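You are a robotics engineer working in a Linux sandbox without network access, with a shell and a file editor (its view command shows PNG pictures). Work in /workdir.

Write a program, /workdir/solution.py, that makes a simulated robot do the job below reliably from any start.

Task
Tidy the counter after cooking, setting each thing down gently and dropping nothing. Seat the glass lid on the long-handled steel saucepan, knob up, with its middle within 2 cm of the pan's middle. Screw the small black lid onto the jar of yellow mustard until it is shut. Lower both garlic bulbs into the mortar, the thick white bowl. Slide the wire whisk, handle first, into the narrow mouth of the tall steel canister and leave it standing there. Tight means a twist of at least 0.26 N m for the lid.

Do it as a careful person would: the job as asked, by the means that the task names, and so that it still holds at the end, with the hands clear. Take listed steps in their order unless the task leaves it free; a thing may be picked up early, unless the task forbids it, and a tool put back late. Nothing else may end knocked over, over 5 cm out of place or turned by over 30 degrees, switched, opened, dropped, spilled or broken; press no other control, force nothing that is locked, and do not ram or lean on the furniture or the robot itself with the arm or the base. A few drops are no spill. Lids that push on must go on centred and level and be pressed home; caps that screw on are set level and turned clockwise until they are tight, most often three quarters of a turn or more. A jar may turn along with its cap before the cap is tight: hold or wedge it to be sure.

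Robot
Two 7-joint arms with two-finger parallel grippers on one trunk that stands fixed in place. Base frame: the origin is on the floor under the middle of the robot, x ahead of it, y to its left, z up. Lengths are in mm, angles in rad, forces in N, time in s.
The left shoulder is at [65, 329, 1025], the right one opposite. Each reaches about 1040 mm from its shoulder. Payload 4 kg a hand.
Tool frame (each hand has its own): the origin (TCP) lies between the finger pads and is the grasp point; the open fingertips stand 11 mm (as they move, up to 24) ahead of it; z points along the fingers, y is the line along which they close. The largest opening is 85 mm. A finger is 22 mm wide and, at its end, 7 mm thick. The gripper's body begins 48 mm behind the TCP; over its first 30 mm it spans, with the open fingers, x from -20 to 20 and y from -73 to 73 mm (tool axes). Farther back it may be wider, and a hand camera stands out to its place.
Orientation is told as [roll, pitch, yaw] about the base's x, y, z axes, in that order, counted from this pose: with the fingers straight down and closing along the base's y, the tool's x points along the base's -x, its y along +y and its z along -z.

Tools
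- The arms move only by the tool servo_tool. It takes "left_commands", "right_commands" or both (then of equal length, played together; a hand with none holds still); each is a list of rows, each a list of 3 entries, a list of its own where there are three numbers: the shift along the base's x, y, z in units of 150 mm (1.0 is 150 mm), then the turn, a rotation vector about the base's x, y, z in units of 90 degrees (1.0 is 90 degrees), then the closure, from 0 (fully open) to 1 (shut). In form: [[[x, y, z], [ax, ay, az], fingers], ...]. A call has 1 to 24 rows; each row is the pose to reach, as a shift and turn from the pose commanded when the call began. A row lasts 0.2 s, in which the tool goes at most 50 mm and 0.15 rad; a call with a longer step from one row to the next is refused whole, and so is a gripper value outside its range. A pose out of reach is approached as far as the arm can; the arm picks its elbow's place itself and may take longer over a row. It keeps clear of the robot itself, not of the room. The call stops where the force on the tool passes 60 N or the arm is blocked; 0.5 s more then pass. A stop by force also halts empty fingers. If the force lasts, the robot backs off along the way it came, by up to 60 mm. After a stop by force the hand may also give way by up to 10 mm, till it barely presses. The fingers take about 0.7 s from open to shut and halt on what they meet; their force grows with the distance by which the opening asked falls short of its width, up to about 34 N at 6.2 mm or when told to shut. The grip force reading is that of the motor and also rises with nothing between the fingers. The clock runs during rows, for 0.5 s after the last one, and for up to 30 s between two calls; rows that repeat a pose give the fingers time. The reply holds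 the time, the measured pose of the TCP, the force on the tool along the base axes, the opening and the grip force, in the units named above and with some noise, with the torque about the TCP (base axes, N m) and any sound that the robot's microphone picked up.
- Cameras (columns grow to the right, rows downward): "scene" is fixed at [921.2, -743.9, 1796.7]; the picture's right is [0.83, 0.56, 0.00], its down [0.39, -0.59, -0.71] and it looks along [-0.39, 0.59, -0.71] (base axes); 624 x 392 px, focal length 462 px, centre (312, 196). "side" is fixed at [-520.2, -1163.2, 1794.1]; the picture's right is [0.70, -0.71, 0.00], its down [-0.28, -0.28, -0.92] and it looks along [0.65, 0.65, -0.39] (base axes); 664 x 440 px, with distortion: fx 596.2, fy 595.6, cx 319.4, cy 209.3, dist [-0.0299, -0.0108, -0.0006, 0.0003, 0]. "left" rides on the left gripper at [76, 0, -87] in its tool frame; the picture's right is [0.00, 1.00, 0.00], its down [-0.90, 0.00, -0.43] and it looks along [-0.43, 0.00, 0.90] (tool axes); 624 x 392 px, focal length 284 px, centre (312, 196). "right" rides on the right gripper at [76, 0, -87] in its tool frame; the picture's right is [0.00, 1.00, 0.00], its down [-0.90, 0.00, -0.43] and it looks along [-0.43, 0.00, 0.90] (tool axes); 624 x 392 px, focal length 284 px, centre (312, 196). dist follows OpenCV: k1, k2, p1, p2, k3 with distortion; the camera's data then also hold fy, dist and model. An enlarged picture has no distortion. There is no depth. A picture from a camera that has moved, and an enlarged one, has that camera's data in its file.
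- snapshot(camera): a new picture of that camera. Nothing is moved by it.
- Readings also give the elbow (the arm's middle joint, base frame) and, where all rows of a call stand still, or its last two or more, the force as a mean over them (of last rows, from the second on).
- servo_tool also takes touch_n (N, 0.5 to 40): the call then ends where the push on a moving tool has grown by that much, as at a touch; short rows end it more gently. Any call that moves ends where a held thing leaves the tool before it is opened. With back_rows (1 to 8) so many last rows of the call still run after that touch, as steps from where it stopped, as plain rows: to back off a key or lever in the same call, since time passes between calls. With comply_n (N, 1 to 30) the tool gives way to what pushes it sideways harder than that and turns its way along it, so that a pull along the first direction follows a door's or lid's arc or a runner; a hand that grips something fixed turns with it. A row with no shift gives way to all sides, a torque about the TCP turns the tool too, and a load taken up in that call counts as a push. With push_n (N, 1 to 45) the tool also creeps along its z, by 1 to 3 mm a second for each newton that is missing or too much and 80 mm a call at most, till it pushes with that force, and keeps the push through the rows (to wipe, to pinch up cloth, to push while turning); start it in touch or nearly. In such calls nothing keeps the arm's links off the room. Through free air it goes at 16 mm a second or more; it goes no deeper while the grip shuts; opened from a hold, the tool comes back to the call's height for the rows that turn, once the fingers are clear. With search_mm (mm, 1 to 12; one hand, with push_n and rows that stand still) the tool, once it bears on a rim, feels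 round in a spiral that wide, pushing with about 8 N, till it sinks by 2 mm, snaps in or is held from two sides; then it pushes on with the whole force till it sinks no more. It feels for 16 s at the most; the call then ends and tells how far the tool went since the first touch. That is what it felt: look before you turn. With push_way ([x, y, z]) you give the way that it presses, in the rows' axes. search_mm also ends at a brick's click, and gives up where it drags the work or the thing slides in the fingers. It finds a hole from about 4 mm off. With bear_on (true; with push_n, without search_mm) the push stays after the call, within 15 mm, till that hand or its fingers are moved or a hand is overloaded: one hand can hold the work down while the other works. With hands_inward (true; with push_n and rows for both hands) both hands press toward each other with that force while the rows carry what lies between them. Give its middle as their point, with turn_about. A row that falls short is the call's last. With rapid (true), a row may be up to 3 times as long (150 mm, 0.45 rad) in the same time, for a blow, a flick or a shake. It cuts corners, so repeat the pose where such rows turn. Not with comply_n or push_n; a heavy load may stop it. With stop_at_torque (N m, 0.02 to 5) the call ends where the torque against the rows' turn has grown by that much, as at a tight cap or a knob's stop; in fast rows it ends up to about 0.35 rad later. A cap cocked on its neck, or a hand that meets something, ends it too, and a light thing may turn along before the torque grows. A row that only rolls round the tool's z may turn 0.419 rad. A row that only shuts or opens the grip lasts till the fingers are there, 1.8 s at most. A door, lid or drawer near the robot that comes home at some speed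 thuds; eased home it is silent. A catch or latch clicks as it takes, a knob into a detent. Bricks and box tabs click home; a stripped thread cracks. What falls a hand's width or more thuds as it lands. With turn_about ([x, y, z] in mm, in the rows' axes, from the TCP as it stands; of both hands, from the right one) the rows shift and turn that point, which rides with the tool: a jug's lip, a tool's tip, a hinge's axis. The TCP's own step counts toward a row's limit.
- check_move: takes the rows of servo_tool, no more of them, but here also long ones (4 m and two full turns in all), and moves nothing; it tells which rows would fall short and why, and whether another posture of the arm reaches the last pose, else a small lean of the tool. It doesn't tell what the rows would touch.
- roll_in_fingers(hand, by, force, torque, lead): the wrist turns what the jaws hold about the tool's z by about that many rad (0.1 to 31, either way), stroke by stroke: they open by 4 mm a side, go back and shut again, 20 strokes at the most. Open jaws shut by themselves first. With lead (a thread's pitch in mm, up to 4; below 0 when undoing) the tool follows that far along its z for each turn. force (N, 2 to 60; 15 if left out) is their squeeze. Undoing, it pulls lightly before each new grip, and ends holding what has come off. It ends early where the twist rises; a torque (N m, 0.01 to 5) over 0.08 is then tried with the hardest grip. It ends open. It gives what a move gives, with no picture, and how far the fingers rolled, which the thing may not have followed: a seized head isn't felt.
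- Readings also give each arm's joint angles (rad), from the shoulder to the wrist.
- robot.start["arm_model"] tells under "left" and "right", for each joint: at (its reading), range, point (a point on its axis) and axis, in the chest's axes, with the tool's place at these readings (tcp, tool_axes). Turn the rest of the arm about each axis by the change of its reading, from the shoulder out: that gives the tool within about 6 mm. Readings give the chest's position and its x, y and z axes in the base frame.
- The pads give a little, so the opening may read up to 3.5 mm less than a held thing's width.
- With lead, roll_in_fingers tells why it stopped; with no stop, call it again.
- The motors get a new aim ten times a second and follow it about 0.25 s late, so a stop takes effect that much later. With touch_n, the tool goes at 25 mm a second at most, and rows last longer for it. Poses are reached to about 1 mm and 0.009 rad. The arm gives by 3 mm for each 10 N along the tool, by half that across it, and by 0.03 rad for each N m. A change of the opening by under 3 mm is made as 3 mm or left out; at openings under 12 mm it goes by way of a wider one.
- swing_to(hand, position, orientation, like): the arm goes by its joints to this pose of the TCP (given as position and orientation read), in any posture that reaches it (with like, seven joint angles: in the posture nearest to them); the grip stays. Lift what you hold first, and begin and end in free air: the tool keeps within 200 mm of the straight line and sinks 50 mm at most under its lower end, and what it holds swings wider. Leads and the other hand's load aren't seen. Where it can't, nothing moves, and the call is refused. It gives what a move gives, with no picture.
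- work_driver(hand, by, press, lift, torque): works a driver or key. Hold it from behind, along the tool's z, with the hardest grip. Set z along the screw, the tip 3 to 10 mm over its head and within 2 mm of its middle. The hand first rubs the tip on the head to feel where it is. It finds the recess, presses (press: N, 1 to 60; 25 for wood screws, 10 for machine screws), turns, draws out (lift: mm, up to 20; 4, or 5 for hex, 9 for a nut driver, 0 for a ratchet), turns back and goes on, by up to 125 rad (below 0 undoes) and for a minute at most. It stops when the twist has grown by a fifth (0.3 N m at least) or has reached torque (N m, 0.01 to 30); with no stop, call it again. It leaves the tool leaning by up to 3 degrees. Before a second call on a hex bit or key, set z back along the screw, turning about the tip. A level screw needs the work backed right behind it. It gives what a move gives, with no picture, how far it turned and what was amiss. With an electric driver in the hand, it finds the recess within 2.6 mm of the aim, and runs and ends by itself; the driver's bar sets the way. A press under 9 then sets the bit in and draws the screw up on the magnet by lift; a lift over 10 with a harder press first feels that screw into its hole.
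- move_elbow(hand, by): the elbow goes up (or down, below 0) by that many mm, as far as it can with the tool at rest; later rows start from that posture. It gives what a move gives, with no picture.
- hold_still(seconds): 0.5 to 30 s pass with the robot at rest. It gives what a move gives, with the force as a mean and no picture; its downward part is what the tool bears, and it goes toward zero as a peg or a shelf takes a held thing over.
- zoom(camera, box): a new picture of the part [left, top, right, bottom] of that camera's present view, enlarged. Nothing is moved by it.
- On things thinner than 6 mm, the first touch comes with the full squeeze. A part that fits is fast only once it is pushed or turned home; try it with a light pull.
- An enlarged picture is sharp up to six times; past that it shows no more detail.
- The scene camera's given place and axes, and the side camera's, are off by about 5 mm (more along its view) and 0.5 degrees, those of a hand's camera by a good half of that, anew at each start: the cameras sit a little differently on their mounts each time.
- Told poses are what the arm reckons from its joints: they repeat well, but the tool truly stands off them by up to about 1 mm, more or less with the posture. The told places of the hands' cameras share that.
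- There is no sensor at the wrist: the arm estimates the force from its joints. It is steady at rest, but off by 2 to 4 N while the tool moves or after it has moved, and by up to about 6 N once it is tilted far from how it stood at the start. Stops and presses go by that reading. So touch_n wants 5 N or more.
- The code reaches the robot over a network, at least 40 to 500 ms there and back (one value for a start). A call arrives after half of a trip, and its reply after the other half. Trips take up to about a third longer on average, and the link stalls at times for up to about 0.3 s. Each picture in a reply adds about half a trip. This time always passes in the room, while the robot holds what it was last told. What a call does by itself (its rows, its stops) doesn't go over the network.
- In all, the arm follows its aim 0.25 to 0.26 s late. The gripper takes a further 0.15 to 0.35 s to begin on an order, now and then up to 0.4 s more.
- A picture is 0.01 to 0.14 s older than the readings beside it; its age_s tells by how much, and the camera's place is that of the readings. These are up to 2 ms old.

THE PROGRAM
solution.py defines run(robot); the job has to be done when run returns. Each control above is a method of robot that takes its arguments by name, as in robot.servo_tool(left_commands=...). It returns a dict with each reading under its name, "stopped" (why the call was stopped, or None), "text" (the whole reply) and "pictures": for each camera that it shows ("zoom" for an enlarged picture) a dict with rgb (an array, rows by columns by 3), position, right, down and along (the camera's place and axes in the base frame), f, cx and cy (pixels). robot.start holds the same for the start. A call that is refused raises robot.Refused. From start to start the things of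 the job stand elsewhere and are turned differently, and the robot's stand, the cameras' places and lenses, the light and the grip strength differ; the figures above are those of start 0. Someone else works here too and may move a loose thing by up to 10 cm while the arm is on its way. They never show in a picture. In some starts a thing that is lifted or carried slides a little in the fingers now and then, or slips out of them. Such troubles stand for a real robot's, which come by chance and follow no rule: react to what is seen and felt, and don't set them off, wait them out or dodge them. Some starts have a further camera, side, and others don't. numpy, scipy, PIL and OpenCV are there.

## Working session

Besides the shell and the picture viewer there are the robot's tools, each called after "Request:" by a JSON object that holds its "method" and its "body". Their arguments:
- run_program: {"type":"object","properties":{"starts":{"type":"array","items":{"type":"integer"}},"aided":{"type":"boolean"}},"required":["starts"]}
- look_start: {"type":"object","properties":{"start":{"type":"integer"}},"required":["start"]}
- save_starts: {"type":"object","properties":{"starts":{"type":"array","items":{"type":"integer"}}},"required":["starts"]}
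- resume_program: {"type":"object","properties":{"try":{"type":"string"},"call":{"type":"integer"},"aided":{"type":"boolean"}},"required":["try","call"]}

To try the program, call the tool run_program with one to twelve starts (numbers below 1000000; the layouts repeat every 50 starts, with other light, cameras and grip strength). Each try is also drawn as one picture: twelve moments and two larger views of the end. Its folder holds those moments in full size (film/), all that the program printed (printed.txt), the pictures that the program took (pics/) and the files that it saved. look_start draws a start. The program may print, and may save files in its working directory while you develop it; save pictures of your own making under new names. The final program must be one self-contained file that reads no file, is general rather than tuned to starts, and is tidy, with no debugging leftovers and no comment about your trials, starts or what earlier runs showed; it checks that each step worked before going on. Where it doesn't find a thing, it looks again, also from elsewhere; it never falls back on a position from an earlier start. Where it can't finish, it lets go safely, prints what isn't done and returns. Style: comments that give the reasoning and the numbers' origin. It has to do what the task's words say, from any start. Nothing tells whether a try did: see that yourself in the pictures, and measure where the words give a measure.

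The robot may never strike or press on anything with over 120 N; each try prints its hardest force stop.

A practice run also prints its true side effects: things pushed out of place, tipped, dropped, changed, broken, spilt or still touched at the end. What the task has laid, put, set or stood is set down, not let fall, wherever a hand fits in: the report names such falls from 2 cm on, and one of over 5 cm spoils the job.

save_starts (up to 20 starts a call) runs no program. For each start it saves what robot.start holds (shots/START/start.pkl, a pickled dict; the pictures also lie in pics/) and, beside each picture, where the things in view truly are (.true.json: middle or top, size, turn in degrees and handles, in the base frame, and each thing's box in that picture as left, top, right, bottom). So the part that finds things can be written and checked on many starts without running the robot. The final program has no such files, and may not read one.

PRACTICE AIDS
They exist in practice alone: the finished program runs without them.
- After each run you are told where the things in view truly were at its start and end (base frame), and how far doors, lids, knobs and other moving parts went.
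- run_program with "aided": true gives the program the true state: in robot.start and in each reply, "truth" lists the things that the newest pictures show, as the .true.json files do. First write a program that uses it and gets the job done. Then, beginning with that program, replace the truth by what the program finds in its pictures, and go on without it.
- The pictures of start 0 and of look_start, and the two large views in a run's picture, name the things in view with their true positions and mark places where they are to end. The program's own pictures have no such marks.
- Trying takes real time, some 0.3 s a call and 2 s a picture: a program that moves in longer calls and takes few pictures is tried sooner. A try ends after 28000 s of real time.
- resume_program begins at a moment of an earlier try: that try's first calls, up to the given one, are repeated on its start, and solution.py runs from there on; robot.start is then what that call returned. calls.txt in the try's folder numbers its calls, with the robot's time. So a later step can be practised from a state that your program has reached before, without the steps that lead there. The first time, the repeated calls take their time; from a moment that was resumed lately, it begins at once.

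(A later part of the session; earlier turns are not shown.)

```bash
cd /workdir; cat dev/tab.py; python dev/tab.py; cat shots/0/pics/000_scene.true.json 2>/dev/null | head -100; ls shots/0 shots/0/pics
```

```text
import json,glob,sys,pickle
for s in range(50):
    try: st=pickle.load(open(f'shots/{s}/start.pkl','rb'))
    except: continue
    th={}
    for f in sorted(glob.glob(f'shots/{s}/pics/*.true.json')):
        for t in json.load(open(f))['things']:
            th[(t['name'],tuple(t['centre']))]=t
    print('---',s,list(st['pictures']),st['pictures']['scene']['position'],st['pictures']['scene']['f'],st['left_position'],st['right_position'], st['chest position'])
    for k in sorted(th):
        t=th[k]
        if 'toaster' in k[0] and 'cancel' not in k[0]: continue
        print('   ',k[0].ljust(16),t['centre'],t.get('size'),t.get('yaw'),t.get('tilt'),t.get('foot_top_z'),t.get('handles',''))
--- 0 ['scene', 'right', 'left', 'side'] [ 921.2 -743.9 1796.7] 462.4 [373.7, 335.5, 1129.4] [373.8, -335.9, 1129.5] [-0.1, -0.2, 1024.9]
    garlic bulb      [612.0, -89.0, 937.0] [47.0, 48.0, 44.0] 70.0 0 [915.0, 959.0] 
    garlic bulb      [735.0, -89.0, 937.0] [48.0, 48.0, 44.0] -164.0 3 [913.0, 960.0] 
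    lid              [550.0, 60.0, 921.0] [51.0, 51.0, 13.0] -90.0 0 [915.0, 928.0] 
    mortar           [860.0, -37.0, 960.0] [140.0, 136.0, 91.0] 80.0 0 [915.0, 1006.0] 
    mustard jar      [650.0, 90.0, 958.0] [60.0, 60.0, 86.0] -90.0 0 [915.0, 1001.0] 
    saucepan         [770.0, 253.0, 964.0] [344.0, 178.0, 97.0] 90.0 0 [915.0, 1012.0] [[770.0, 363.0, 1000.0]]
    saucepan lid     [590.0, 260.0, 944.0] [180.0, 180.0, 58.0] -90.0 0 [915.0, 973.0] [[590.0, 260.0, 967.0]]
    sponge           [650.0, -570.0, 931.0] None None None None 
    steel canister   [620.0, -462.0, 1005.0] [58.0, 58.0, 180.0] -55.0 0 [915.0, 1095.0] 
    toaster cancel button [725.0, -330.0, 953.0] None None None None [[723.0, -330.0, 953.0]]
    whisk            [698.0, -173.0, 932.0] [54.0, 54.0, 294.0] 101.0 86 [887.0, 978.0] 
--- 1 ['scene', 'right', 'left', 'side'] [ 209.9  684.9 1753.3] 385.8 [373.8, 335.7, 1129.3] [373.4, -335.3, 1129.5] [0.1, 0.1, 1024.7]
    garlic bulb      [616.0, 22.0, 937.0] [47.0, 48.0, 44.0] -66.0 0 [915.0, 959.0] 
    garlic bulb      [732.0, -50.0, 937.0] [48.0, 48.0, 44.0] -77.0 3 [913.0, 960.0] 
    lid              [600.0, 110.0, 921.0] [51.0, 51.0, 13.0] -90.0 0 [915.0, 928.0] 
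    mortar           [920.0, 27.0, 960.0] [140.0, 136.0, 91.0] 15.0 0 [915.0, 1006.0] 
    mustard jar      [700.0, 140.0, 958.0] [60.0, 60.0, 86.0] -90.0 0 [915.0, 1001.0] 
    saucepan         [820.0, 303.0, 964.0] [344.0, 178.0, 97.0] 90.0 0 [915.0, 1012.0] [[820.0, 413.0, 1000.0]]
    saucepan lid     [640.0, 310.0, 944.0] [180.0, 180.0, 58.0] -90.0 0 [915.0, 973.0] [[640.0, 310.0, 967.0]]
    sponge           [700.0, -520.0, 931.0] None None None None 
    steel canister   [651.0, -390.0, 1005.0] [58.0, 58.0, 180.0] -106.0 0 [915.0, 1095.0] 
    whisk            [748.0, -123.0, 932.0] [54.0, 54.0, 294.0] 101.0 86 [887.0, 978.0] 
--- 2 ['scene', 'right', 'left', 'side'] [ 959.  -628.8 1838. ] 471.0 [373.5, 335.3, 1129.2] [373.3, -335.4, 1129.5] [0.0, -0.1, 1024.8]
    garlic bulb      [595.0, -97.0, 937.0] [47.0, 48.0, 44.0] 175.0 0 [915.0, 959.0] 
    garlic bulb      [635.0, 4.0, 937.0] [48.0, 48.0, 44.0] -81.0 3 [913.0, 960.0] 
    lid              [550.0, 60.0, 921.0] [51.0, 51.0, 13.0] -90.0 0 [915.0, 928.0] 
    mortar           [799.0, -46.0, 960.0] [140.0, 136.0, 91.0] 68.0 0 [915.0, 1006.0] 
    mustard jar      [626.0, 91.0, 958.0] [60.0, 60.0, 86.0] -95.0 0 [915.0, 1001.0] 
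    saucepan         [770.0, 253.0, 964.0] [344.0, 178.0, 97.0] 90.0 0 [915.0, 1012.0] [[770.0, 363.0, 1000.0]]
    saucepan lid     [590.0, 260.0, 944.0] [180.0, 180.0, 58.0] -90.0 0 [915.0, 973.0] [[590.0, 260.0, 967.0]]
    sponge           [650.0, -570.0, 931.0] None None None None 
    steel canister   [524.0, -402.0, 1005.0] [58.0, 58.0, 180.0] 81.0 0 [915.0, 1095.0] 
    toaster cancel button [725.0, -330.0, 953.0] None None None None [[723.0, -330.0, 953.0]]
    whisk            [698.0, -173.0, 932.0] [54.0, 54.0, 294.0] 101.0 86 [887.0, 978.0] 
--- 3 ['scene', 'right', 'left', 'side'] [ 853.  -612.3 1928.6] 479.9 [373.7, 335.3, 1129.4] [373.5, -335.9, 1129.3] [-0.1, -0.0, 1024.7]
    garlic bulb      [596.0, 26.0, 937.0] [47.0, 48.0, 44.0] -25.0 0 [915.0, 959.0] 
    garlic bulb      [675.0, 15.0, 937.0] [48.0, 48.0, 44.0] 121.0 3 [913.0, 960.0] 
    lid              [550.0, 110.0, 921.0] [51.0, 51.0, 13.0] -90.0 0 [915.0, 928.0] 
    mortar           [854.0, 13.0, 960.0] [140.0, 136.0, 91.0] -114.0 0 [915.0, 1006.0] 
    mustard jar      [625.0, 113.0, 958.0] [60.0, 60.0, 86.0] 169.0 0 [915.0, 1001.0] 
    saucepan         [770.0, 303.0, 964.0] [344.0, 178.0, 97.0] 90.0 0 [915.0, 1012.0] [[770.0, 413.0, 1000.0]]
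    saucepan lid     [590.0, 310.0, 944.0] [180.0, 180.0, 58.0] -90.0 0 [915.0, 973.0] [[590.0, 310.0, 967.0]]
    sponge           [650.0, -520.0, 931.0] None None None None 
    steel canister   [567.0, -384.0, 1005.0] [58.0, 58.0, 180.0] 26.0 0 [915.0, 1095.0] 
    whisk            [698.0, -123.0, 932.0] [54.0, 54.0, 294.0] 101.0 86 [887.0, 978.0] 
--- 4 ['scene', 'right', 'left', 'side'] [ 796.6 -746.  1672.1] 525.3 [374.0, 335.0, 1129.1] [373.8, -335.2, 1129.4] [0.2, 0.1, 1024.8]
    garlic bulb      [524.0, 58.0, 937.0] [48.0, 48.0, 44.0] 177.0 3 [913.0, 960.0] 
    garlic bulb      [592.0, 7.0, 937.0] [47.0, 48.0, 44.0] -173.0 0 [915.0, 959.0] 
    lid              [550.0, 160.0, 921.0] [51.0, 51.0, 13.0] -90.0 0 [915.0, 928.0] 
    mortar           [846.0, 54.0, 960.0] [140.0, 136.0, 91.0] 160.0 0 [915.0, 1006.0] 
    mustard jar      [667.0, 58.0, 958.0] [60.0, 60.0, 86.0] 100.0 0 [915.0, 1001.0] 
    saucepan         [770.0, 353.0, 964.0] [344.0, 178.0, 97.0] 90.0 0 [915.0, 1012.0] [[770.0, 463.0, 1000.0]]
    saucepan lid     [590.0, 360.0, 944.0] [180.0, 180.0, 58.0] -90.0 0 [915.0, 973.0] [[590.0, 360.0, 967.0]]
    sponge           [650.0, -470.0, 931.0] None None None None 
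    steel canister   [605.0, -299.0, 1005.0] [58.0, 58.0, 180.0] -101.0 0 [915.0, 1095.0] 
    toaster cancel button [725.0, -230.0, 953.0] None None None None [[723.0, -230.0, 953.0]]
    whisk            [698.0, -73.0, 932.0] [54.0, 54.0, 294.0] 101.0 86 [887.0, 978.0] 
--- 5 ['scene', 'right', 'left', 'side'] [ 766.6 -513.3 1822.2] 450.3 [374.0, 335.7, 1129.1] [372.9, -335.6, 1128.9] [-0.0, 0.0, 1024.9]
    garlic bulb      [476.0, -55.0, 937.0] [47.0, 48.0, 44.0] -144.0 0 [915.0, 959.0] 
    garlic bulb      [586.0, 86.0, 937.0] [48.0, 48.0, 44.0] 125.0 3 [913.0, 960.0] 
    lid              [500.0, 110.0, 921.0] [51.0, 51.0, 13.0] -90.0 0 [915.0, 928.0] 
    mortar           [786.0, 16.0, 960.0] [140.0, 136.0, 91.0] 140.0 0 [915.0, 1006.0] 
    mustard jar      [622.0, -51.0, 958.0] [60.0, 60.0, 86.0] -94.0 0 [915.0, 1001.0] 
    saucepan         [720.0, 303.0, 964.0] [344.0, 178.0, 97.0] 90.0 0 [915.0, 1012.0] [[720.0, 413.0, 1000.0]]
    saucepan lid     [540.0, 310.0, 944.0] [180.0, 180.0, 58.0] -90.0 0 [915.0, 973.0] [[540.0, 310.0, 967.0]]
    sponge           [600.0, -520.0, 931.0] None None None None 
    steel canister   [555.0, -216.0, 1005.0] [58.0, 58.0, 180.0] 49.0 0 [915.0, 1095.0] 
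    toaster cancel button [675.0, -280.0, 953.0] None None None None [[673.0, -280.0, 953.0]]
    whisk            [648.0, -123.0, 932.0] [54.0, 54.0, 294.0] 101.0 86 [887.0, 978.0] 
--- 6 ['scene', 'right', 'left', 'side'] [ 439.5 -563.2 1956. ] 418.2 [373.4, 335.3, 1129.3] [373.3, -335.7, 1129.4] [0.0, 0.1, 1024.7]
    garlic bulb      [722.0, 20.0, 937.0] [48.0, 48.0, 44.0] -4.0 3 [913.0, 960.0] 
    garlic bulb      [724.0, -93.0, 937.0] [47.0, 48.0, 44.0] 63.0 0 [915.0, 959.0] 
    lid              [600.0, 60.0, 921.0] [51.0, 51.0, 13.0] -90.0 0 [915.0, 928.0] 
    mortar           [914.0, -42.0, 960.0] [140.0, 136.0, 91.0] -93.0 0 [915.0, 1006.0] 
    mustard jar      [592.0, -34.0, 958.0] [60.0, 60.0, 86.0] 49.0 0 [915.0, 1001.0] 
    saucepan         [820.0, 253.0, 964.0] [344.0, 178.0, 97.0] 90.0 0 [915.0, 1012.0] [[820.0, 363.0, 1000.0]]
    saucepan lid     [640.0, 260.0, 944.0] [180.0, 180.0, 58.0] -90.0 0 [915.0, 973.0] [[640.0, 260.0, 967.0]]
    sponge           [700.0, -570.0, 931.0] None None None None 
    steel canister   [666.0, -459.0, 1005.0] [58.0, 58.0, 180.0] 147.0 0 [915.0, 1095.0] 
    whisk            [748.0, -173.0, 932.0] [54.0, 54.0, 294.0] 101.0 86 [887.0, 978.0] 
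--- 7 ['scene', 'right', 'left', 'side'] [ 190.9  623.4 1840.4] 377.9 [374.3, 335.8, 1129.5] [373.4, -335.6, 1129.2] [0.1, 0.1, 1025.0]
    garlic bulb      [612.0, -149.0, 937.0] [47.0, 48.0, 44.0] 5.0 0 [915.0, 959.0] 
    garlic bulb      [712.0, -8.0, 937.0] [48.0, 48.0, 44.0] -32.0 3 [913.0, 960.0] 
    lid              [600.0, 160.0, 921.0] [51.0, 51.0, 13.0] -90.0 0 [915.0, 928.0] 
    mortar           [922.0, 58.0, 960.0] [140.0, 136.0, 91.0] 170.0 0 [915.0, 1006.0] 
    mustard jar      [700.0, 190.0, 958.0] [60.0, 60.0, 86.0] -90.0 0 [915.0, 1001.0] 
    saucepan         [820.0, 353.0, 964.0] [344.0, 178.0, 97.0] 90.0 0 [915.0, 1012.0] [[820.0, 463.0, 1000.0]]
    saucepan lid     [640.0, 360.0, 944.0] [180.0, 180.0, 58.0] -90.0 0 [915.0, 973.0] [[640.0, 360.0, 967.0]]
    sponge           [700.0, -470.0, 931.0] None None None None 
    steel canister   [657.0, -285.0, 1005.0] [58.0, 58.0, 180.0] -112.0 0 [915.0, 1095.0] 
    whisk            [748.0, -73.0, 932.0] [54.0, 54.0, 294.0] 101.0 86 [887.0, 978.0] 
--- 8 ['scene', 'right', 'left', 'side'] [ 606.5 -740.1 1757.1] 489.7 [374.1, 335.8, 1129.4] [373.6, -335.3, 1129.4] [0.0, 0.0, 1024.8]
    garlic bulb      [613.0, -59.0, 937.0] [47.0, 48.0, 44.0] -86.0 0 [915.0, 959.0] 
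    garlic bulb      [738.0, -22.0, 937.0] [48.0, 48.0, 44.0] -41.0 3 [913.0, 960.0] 
    lid              [600.0, 110.0, 921.0] [51.0, 51.0, 13.0] -90.0 0 [915.0, 928.0] 
    mortar           [914.0, 13.0, 960.0] [140.0, 136.0, 91.0] -60.0 0 [915.0, 1006.0] 
    mustard jar      [687.0, 67.0, 958.0] [60.0, 60.0, 86.0] 66.0 0 [915.0, 1001.0] 
    saucepan         [820.0, 303.0, 964.0] [344.0, 178.0, 97.0] 90.0 0 [915.0, 1012.0] [[820.0, 413.0, 1000.0]]
    saucepan lid     [640.0, 310.0, 944.0] [180.0, 180.0, 58.0] -90.0 0 [915.0, 973.0] [[640.0, 310.0, 967.0]]
    sponge           [700.0, -520.0, 931.0] None None None None 
    steel canister   [583.0, -309.0, 1005.0] [58.0, 58.0, 180.0] -78.0 0 [915.0, 1095.0] 
    whisk            [748.0, -123.0, 932.0] [54.0, 54.0, 294.0] 101.0 86 [887.0, 978.0] 
--- 9 ['scene', 'right', 'left', 'side'] [ 307.9  639.3 1971.3] 362.7 [373.5, 335.4, 1129.3] [373.4, -335.6, 1129.1] [-0.0, -0.0, 1024.8]
    garlic bulb      [628.0, -159.0, 937.0] [48.0, 48.0, 44.0] -51.0 3 [913.0, 960.0] 
    garlic bulb      [638.0, 94.0, 937.0] [47.0, 48.0, 44.0] 162.0 0 [915.0, 959.0] 
    lid              [500.0, 160.0, 921.0] [51.0, 51.0, 13.0] -90.0 0 [915.0, 928.0] 
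    mortar           [816.0, 82.0, 960.0] [140.0, 136.0, 91.0] -90.0 0 [915.0, 1006.0] 
    mustard jar      [628.0, 2.0, 958.0] [60.0, 60.0, 86.0] 152.0 0 [915.0, 1001.0] 
    saucepan         [720.0, 353.0, 964.0] [344.0, 178.0, 97.0] 90.0 0 [915.0, 1012.0] [[720.0, 463.0, 1000.0]]
    saucepan lid     [540.0, 360.0, 944.0] [180.0, 180.0, 58.0] -90.0 0 [915.0, 973.0] [[540.0, 360.0, 967.0]]
    sponge           [600.0, -470.0, 931.0] None None None None 
    steel canister   [515.0, -320.0, 1005.0] [58.0, 58.0, 180.0] -29.0 0 [915.0, 1095.0] 
    toaster cancel button [675.0, -230.0, 953.0] None None None None [[673.0, -230.0, 953.0]]
    whisk            [648.0, -73.0, 932.0] [54.0, 54.0, 294.0] 101.0 86 [887.0, 978.0] 
--- 10 ['scene', 'right', 'left', 'side'] [  869.  -1103.   1939.9] 538.5 [373.8, 335.9, 1129.4] [373.7, -335.9, 1129.3] [0.0, -0.0, 1024.6]
    garlic bulb      [641.0, -61.0, 937.0] [47.0, 48.0, 44.0] -100.0 0 [915.0, 959.0] 
    garlic bulb      [747.0, 68.0, 937.0] [48.0, 48.0, 44.0] -11.0 3 [913.0, 960.0] 
    lid              [600.0, 110.0, 921.0] [51.0, 51.0, 13.0] -90.0 0 [915.0, 928.0] 
    mortar           [927.0, 4.0, 960.0] [140.0, 136.0, 91.0] -20.0 0 [915.0, 1006.0] 
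    mustard jar      [666.0, 12.0, 958.0] [60.0, 60.0, 86.0] 179.0 0 [915.0, 1001.0] 
    saucepan         [820.0, 303.0, 964.0] [344.0, 178.0, 97.0] 90.0 0 [915.0, 1012.0] [[820.0, 413.0, 1000.0]]
    saucepan lid     [640.0, 310.0, 944.0] [180.0, 180.0, 58.0] -90.0 0 [915.0, 973.0] [[640.0, 310.0, 967.0]]
    sponge           [700.0, -520.0, 931.0] None None None None 
    steel canister   [651.0, -424.0, 1005.0] [58.0, 58.0, 180.0] -169.0 0 [915.0, 1095.0] 
    whisk            [748.0, -123.0, 932.0] [54.0, 54.0, 294.0] 101.0 86 [887.0, 978.0] 
--- 11 ['scene', 'right', 'left', 'side'] [ 311.5  879.7 2130.2] 460.5 [374.1, 335.0, 1129.4] [373.5, -336.1, 1129.3] [-0.1, -0.0, 1024.7]
    garlic bulb      [588.0, -32.0, 937.0] [47.0, 48.0, 44.0] -163.0 0 [915.0, 959.0] 
    garlic bulb      [663.0, -201.0, 937.0] [48.0, 48.0, 44.0] 23.0 3 [913.0, 960.0] 
    lid              [550.0, 110.0, 921.0] [51.0, 51.0, 13.0] -90.0 0 [915.0, 928.0] 
    mortar           [834.0, -2.0, 960.0] [140.0, 136.0, 91.0] -90.0 0 [915.0, 1006.0] 
    mustard jar      [690.0, 34.0, 958.0] [60.0, 60.0, 86.0] -142.0 0 [915.0, 1001.0] 
    saucepan         [770.0, 303.0, 964.0] [344.0, 178.0, 97.0] 90.0 0 [915.0, 1012.0] [[770.0, 413.0, 1000.0]]
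    saucepan lid     [590.0, 310.0, 944.0] [180.0, 180.0, 58.0] -90.0 0 [915.0, 973.0] [[590.0, 310.0, 967.0]]
    sponge           [650.0, -520.0, 931.0] None None None None 
    steel canister   [618.0, -395.0, 1005.0] [58.0, 58.0, 180.0] 31.0 0 [915.0, 1095.0] 
    toaster cancel button [725.0, -280.0, 953.0] None None None None [[723.0, -280.0, 953.0]]
    whisk            [698.0, -123.0, 932.0] [54.0, 54.0, 294.0] 101.0 86 [887.0, 978.0] 
--- 12 ['scene', 'right', 'left', 'side'] [ 171.1 -453.5 1854.5] 522.5 [373.6, 335.2, 1129.4] [373.5, -335.6, 1129.4] [-0.0, -0.1, 1024.7]
    garlic bulb      [568.0, -14.0, 937.0] [48.0, 48.0, 44.0] 128.0 3 [913.0, 960.0] 
    garlic bulb      [672.0, -46.0, 937.0] [47.0, 48.0, 44.0] 156.0 0 [915.0, 959.0] 
    lid              [550.0, 110.0, 921.0] [51.0, 51.0, 13.0] -90.0 0 [915.0, 928.0] 
    mortar           [868.0, 14.0, 960.0] [140.0, 136.0, 91.0] 176.0 0 [915.0, 1006.0] 
    mustard jar      [650.0, 140.0, 958.0] [60.0, 60.0, 86.0] -90.0 0 [915.0, 1001.0] 
    saucepan         [770.0, 303.0, 964.0] [344.0, 178.0, 97.0] 90.0 0 [915.0, 1012.0] [[770.0, 413.0, 1000.0]]
    saucepan lid     [590.0, 310.0, 944.0] [180.0, 180.0, 58.0] -90.0 0 [915.0, 973.0] [[590.0, 310.0, 967.0]]
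    sponge           [650.0, -520.0, 931.0] None None None None 
    steel canister   [666.0, -366.0, 1005.0] [58.0, 58.0, 180.0] -98.0 0 [915.0, 1095.0] 
    toaster cancel button [725.0, -280.0, 953.0] None None None None [[723.0, -280.0, 953.0]]
    whisk            [698.0, -123.0, 932.0] [54.0, 54.0, 294.0] 101.0 86 [887.0, 978.0] 
--- 13 ['scene', 'right', 'left', 'side'] [ 894.7 -617.  1837.7] 510.7 [374.5, 335.7, 1129.7] [373.3, -334.5, 1129.6] [-0.0, 0.1, 1024.8]
    garlic bulb      [474.0, 14.0, 937.0] [48.0, 48.0, 44.0] 169.0 3 [913.0, 960.0] 
    garlic bulb      [563.0, -45.0, 937.0] [47.0, 48.0, 44.0] 38.0 0 [915.0, 959.0] 
    lid              [500.0, 110.0, 921.0] [51.0, 51.0, 13.0] -90.0 0 [915.0, 928.0] 
    mortar           [804.0, -9.0, 960.0] [140.0, 136.0, 91.0] 1.0 0 [915.0, 1006.0] 
    mustard jar      [623.0, 75.0, 958.0] [60.0, 60.0, 86.0] -92.0 0 [915.0, 1001.0] 
    saucepan         [720.0, 303.0, 964.0] [344.0, 178.0, 97.0] 90.0 0 [915.0, 1012.0] [[720.0, 413.0, 1000.0]]
    saucepan lid     [540.0, 310.0, 944.0] [180.0, 180.0, 58.0] -90.0 0 [915.0, 973.0] [[540.0, 310.0, 967.0]]
    sponge           [600.0, -520.0, 931.0] None None None None 
    steel canister   [481.0, -342.0, 1005.0] [58.0, 58.0, 180.0] 104.0 0 [915.0, 1095.0] 
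    toaster cancel button [675.0, -280.0, 953.0] None None None None [[673.0, -280.0, 953.0]]
    whisk            [648.0, -123.0, 932.0] [54.0, 54.0, 294.0] 101.0 86 [887.0, 978.0] 
--- 14 ['scene', 'right', 'left', 'side'] [ 323.7 -751.6 1744.7] 465.3 [374.0, 335.4, 1128.8] [373.6, -336.1, 1128.9] [0.1, 0.1, 1024.7]
    garlic bulb      [640.0, -290.0, 937.0] [47.0, 48.0, 44.0] 146.0 0 [915.0, 959.0] 
    garlic bulb      [665.0, -37.0, 937.0] [48.0, 48.0, 44.0] -152.0 3 [913.0, 960.0] 
    lid              [550.0, 60.0, 921.0] [51.0, 51.0, 13.0] -90.0 0 [915.0, 928.0] 
    mortar           [881.0, -54.0, 960.0] [140.0, 136.0, 91.0] 82.0 0 [915.0, 1006.0] 
    mustard jar      [621.0, 58.0, 958.0] [60.0, 60.0, 86.0] 0.0 0 [915.0, 1001.0] 
    saucepan         [770.0, 253.0, 964.0] [344.0, 178.0, 97.0] 90.0 0 [915.0, 1012.0] [[770.0, 363.0, 1000.0]]
    saucepan lid     [572.0, 260.0, 944.0] [180.0, 180.0, 58.0] -1.0 0 [915.0, 973.0] [[572.0, 260.0, 967.0]]
    sponge           [650.0, -570.0, 931.0] None None None None 
    steel canister   [563.0, -407.0, 1005.0] [58.0, 58.0, 180.0] 41.0 0 [915.0, 1095.0] 
    toaster cancel button [725.0, -330.0, 953.0] None None None None [[723.0, -330.0, 953.0]]
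    whisk            [698.0, -173.0, 932.0] [54.0, 54.0, 294.0] 101.0 86 [887.0, 978.0] 
--- 15 ['scene', 'right', 'left', 'side'] [ 374.7  683.1 1885.3] 357.7 [373.8, 335.9, 1129.2] [373.3, -335.4, 1129.0] [0.0, -0.1, 1024.8]
    garlic bulb      [585.0, 18.0, 937.0] [47.0, 48.0, 44.0] 81.0 0 [915.0, 959.0] 
    garlic bulb      [672.0, 4.0, 937.0] [48.0, 48.0, 44.0] -24.0 3 [913.0, 960.0] 
    lid              [550.0, 110.0, 921.0] [51.0, 51.0, 13.0] -90.0 0 [915.0, 928.0] 
    mortar           [854.0, 15.0, 960.0] [140.0, 136.0, 91.0] 163.0 0 [915.0, 1006.0] 
    mustard jar      [650.0, 140.0, 958.0] [60.0, 60.0, 86.0] -90.0 0 [915.0, 1001.0] 
    saucepan         [770.0, 303.0, 964.0] [344.0, 178.0, 97.0] 90.0 0 [915.0, 1012.0] [[770.0, 413.0, 1000.0]]
    saucepan lid     [590.0, 310.0, 944.0] [180.0, 180.0, 58.0] -90.0 0 [915.0, 973.0] [[590.0, 310.0, 967.0]]
    sponge           [650.0, -520.0, 931.0] None None None None 
    steel canister   [573.0, -286.0, 1005.0] [58.0, 58.0, 180.0] 93.0 0 [915.0, 1095.0] 
    whisk            [698.0, -123.0, 932.0] [54.0, 54.0, 294.0] 101.0 86 [887.0, 978.0] 
--- 16 ['scene', 'right', 'left', 'side'] [ 817.8 -605.4 1771.8] 538.5 [373.6, 335.5, 1129.4] [373.3, -335.6, 1129.1] [-0.0, -0.0, 1024.7]
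    garlic bulb      [580.0, 171.0, 937.0] [48.0, 48.0, 44.0] -70.0 3 [913.0, 960.0] 
    garlic bulb      [636.0, -14.0, 937.0] [47.0, 48.0, 44.0] -7.0 0 [915.0, 959.0] 
    lid              [500.0, 110.0, 921.0] [51.0, 51.0, 13.0] -90.0 0 [915.0, 928.0] 
    mortar           [821.0, 34.0, 960.0] [140.0, 136.0, 91.0] 95.0 0 [915.0, 1006.0] 
    mustard jar      [697.0, 62.0, 958.0] [60.0, 60.0, 86.0] 175.0 0 [915.0, 1001.0] 
    saucepan         [720.0, 303.0, 964.0] [344.0, 178.0, 97.0] 90.0 0 [915.0, 1012.0] [[720.0, 413.0, 1000.0]]
    saucepan lid     [540.0, 310.0, 944.0] [180.0, 180.0, 58.0] -90.0 0 [915.0, 973.0] [[540.0, 310.0, 967.0]]
    sponge           [600.0, -520.0, 931.0] None None None None 
    steel canister   [525.0, -219.0, 1005.0] [58.0, 58.0, 180.0] 79.0 0 [915.0, 1095.0] 
    toaster cancel button [675.0, -280.0, 953.0] None None None None [[673.0, -280.0, 953.0]]
    whisk            [648.0, -123.0, 932.0] [54.0, 54.0, 294.0] 101.0 86 [887.0, 978.0] 
--- 17 ['scene', 'right', 'left', 'side'] [ 172.5 -866.1 2021.7] 538.5 [373.9, 335.6, 1129.5] [373.7, -334.5, 1129.3] [-0.1, -0.1, 1024.7]
    garlic bulb      [611.0, -6.0, 937.0] [47.0, 48.0, 44.0] -120.0 0 [915.0, 959.0] 
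    garlic bulb      [686.0, 94.0, 937.0] [48.0, 48.0, 44.0] -110.0 3 [913.0, 960.0] 
    lid              [600.0, 160.0, 921.0] [51.0, 51.0, 13.0] -90.0 0 [915.0, 928.0] 
    mortar           [896.0, 68.0, 960.0] [140.0, 136.0, 91.0] -161.0 0 [915.0, 1006.0] 
    mustard jar      [692.0, -2.0, 958.0] [60.0, 60.0, 86.0] -84.0 0 [915.0, 1001.0] 
    saucepan         [820.0, 353.0, 964.0] [344.0, 178.0, 97.0] 90.0 0 [915.0, 1012.0] [[820.0, 463.0, 1000.0]]
    saucepan lid     [621.0, 357.0, 944.0] [180.0, 180.0, 58.0] -95.0 0 [915.0, 973.0] [[621.0, 357.0, 967.0]]
    sponge           [700.0, -470.0, 931.0] None None None None 
    steel canister   [668.0, -371.0, 1005.0] [58.0, 58.0, 180.0] -22.0 0 [915.0, 1095.0] 
    whisk            [748.0, -73.0, 932.0] [54.0, 54.0, 294.0] 101.0 86 [887.0, 978.0] 
--- 18 ['scene', 'right', 'left', 'side'] [  12.9 -516.  1741.4] 538.5 [373.1, 335.2, 1129.3] [373.8, -335.4, 1129.4] [-0.1, -0.0, 1024.8]
    garlic bulb      [480.0, -40.0, 937.0] [48.0, 48.0, 44.0] 84.0 3 [913.0, 960.0] 
    garlic bulb      [591.0, -51.0, 937.0] [47.0, 48.0, 44.0] 99.0 0 [915.0, 959.0] 
    lid              [500.0, 110.0, 921.0] [51.0, 51.0, 13.0] -90.0 0 [915.0, 928.0] 
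    mortar           [743.0, -8.0, 960.0] [140.0, 136.0, 91.0] 78.0 0 [915.0, 1006.0] 
    mustard jar      [600.0, 140.0, 958.0] [60.0, 60.0, 86.0] -90.0 0 [915.0, 1001.0] 
    saucepan         [720.0, 303.0, 964.0] [344.0, 178.0, 97.0] 90.0 0 [915.0, 1012.0] [[720.0, 413.0, 1000.0]]
    saucepan lid     [540.0, 310.0, 944.0] [180.0, 180.0, 58.0] -90.0 0 [915.0, 973.0] [[540.0, 310.0, 967.0]]
    sponge           [600.0, -520.0, 931.0] None None None None 
    steel canister   [545.0, -341.0, 1005.0] [58.0, 58.0, 180.0] -88.0 0 [915.0, 1095.0] 
    toaster cancel button [675.0, -280.0, 953.0] None None None None [[673.0, -280.0, 953.0]]
    whisk            [648.0, -123.0, 932.0] [54.0, 54.0, 294.0] 101.0 86 [887.0, 978.0] 
--- 19 ['scene', 'right', 'left', 'side'] [ 423.1 -585.7 1904.3] 420.5 [373.1, 335.6, 1128.9] [373.8, -335.0, 1128.8] [-0.1, -0.0, 1025.0]
    garlic bulb      [473.0, -52.0, 937.0] [48.0, 48.0, 44.0] -25.0 3 [913.0, 960.0] 
    garlic bulb      [552.0, -56.0, 937.0] [47.0, 48.0, 44.0] -40.0 0 [915.0, 959.0] 
    lid              [500.0, 110.0, 921.0] [51.0, 51.0, 13.0] -90.0 0 [915.0, 928.0] 
    mortar           [719.0, 14.0, 960.0] [140.0, 136.0, 91.0] -77.0 0 [915.0, 1006.0] 
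    mustard jar      [600.0, 140.0, 958.0] [60.0, 60.0, 86.0] -90.0 0 [915.0, 1001.0] 
    saucepan         [720.0, 303.0, 964.0] [344.0, 178.0, 97.0] 90.0 0 [915.0, 1012.0] [[720.0, 413.0, 1000.0]]
    saucepan lid     [540.0, 310.0, 944.0] [180.0, 180.0, 58.0] -90.0 0 [915.0, 973.0] [[540.0, 310.0, 967.0]]
    sponge           [600.0, -520.0, 931.0] None None None None 
    steel canister   [579.0, -379.0, 1005.0] [58.0, 58.0, 180.0] 161.0 0 [915.0, 1095.0] 
    toaster cancel button [675.0, -280.0, 953.0] None None None None [[673.0, -280.0, 953.0]]
    whisk            [648.0, -123.0, 932.0] [54.0, 54.0, 294.0] 101.0 86 [887.0, 978.0] 
{"time_s": 0.0, "things": [{"name": "saucepan lid", "centre": [590.0, 260.0, 944.0], "size": [180.0, 180.0, 58.0], "yaw": -90.0, "tilt": 0, "foot_top_z": [915.0, 973.0], "handles": [[590.0, 260.0, 967.0]], "box": [379, 136, 442, 178]}, {"name": "saucepan", "centre": [770.0, 253.0, 964.0], "size": [344.0, 178.0, 97.0], "yaw": 90.0, "tilt": 0, "foot_top_z": [915.0, 1012.0], "handles": [[770.0, 363.0, 1000.0]], "box": [426, 123, 503, 225]}, {"name": "mustard jar", "centre": [650.0, 90.0, 958.0], "size": [60.0, 60.0, 86.0], "yaw": -90.0, "tilt": 0, "foot_top_z": [915.0, 1001.0], "box": [392, 173, 418, 210]}, {"name": "garlic bulb", "centre": [612.0, -89.0, 937.0], "size": [47.0, 48.0, 44.0], "yaw": 70.0, "tilt": 0, "foot_top_z": [915.0, 959.0], "box": [347, 227, 367, 246]}, {"name": "mortar", "centre": [860.0, -37.0, 960.0], "size": [140.0, 136.0, 91.0], "yaw": 80.0, "tilt": 0, "foot_top_z": [915.0, 1006.0], "box": [436, 223, 504, 288]}, {"name": "garlic bulb", "centre": [735.0, -89.0, 937.0], "size": [48.0, 48.0, 44.0], "yaw": -164.0, "tilt": 3, "foot_top_z": [913.0, 960.0], "box": [393, 249, 414, 269]}, {"name": "whisk", "centre": [698.0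, -173.0, 932.0], "size": [54.0, 54.0, 294.0], "yaw": 101.0, "tilt": 86, "foot_top_z": [887.0, 978.0], "box": [315, 248, 435, 307]}, {"name": "steel canister", "centre": [620.0, -462.0, 1005.0], "size": [58.0, 58.0, 180.0], "yaw": -55.0, "tilt": 0, "foot_top_z": [915.0, 1095.0], "box": [244, 306, 281, 378]}, {"name": "lid", "centre": [550.0, 60.0, 921.0], "size": [51.0, 51.0, 13.0], "yaw": -90.0, "tilt": 0, "foot_top_z": [915.0, 928.0], "box": [355, 184, 374, 201]}, {"name": "toaster cancel button", "centre": [725.0, -330.0, 953.0], "handles": [[723.0, -330.0, 953.0]], "moves": "slides", "axis": [1.0, 0.0, 0.0], "now": -0.0, "shut_open": [0.0, 2.0]}, {"name": "toaster browning dial", "centre": [722.0, -390.0, 953.0], "handles": [[721.0, -390.0, 953.0]], "moves": "turns", "axis": [1.0, 0.0, 0.0], "pivot": [728.0, -390.0, 953.0], "now": 100.0, "shut_open": [0.0, 250.0]}, {"name": "sponge", "centre": [650.0, -570.0, 931.0], "corners": [[680.0, -615.0, 918.0], [680.0, -525.0, 918.0], [620.0, -525.0, 918.0], [620.0, -615.0, 944.0]], "top_z": 947.0, "box": [238, 384, 256, 392]}]}shots/0:
pics
start.pkl

shots/0/pics:
000_left.json
000_left.png
000_left.true.json
000_right.json
000_right.png
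000_right.true.json
000_scene.json
000_scene.png
000_scene.true.json
000_side.json
000_side.png
000_side.true.json
```

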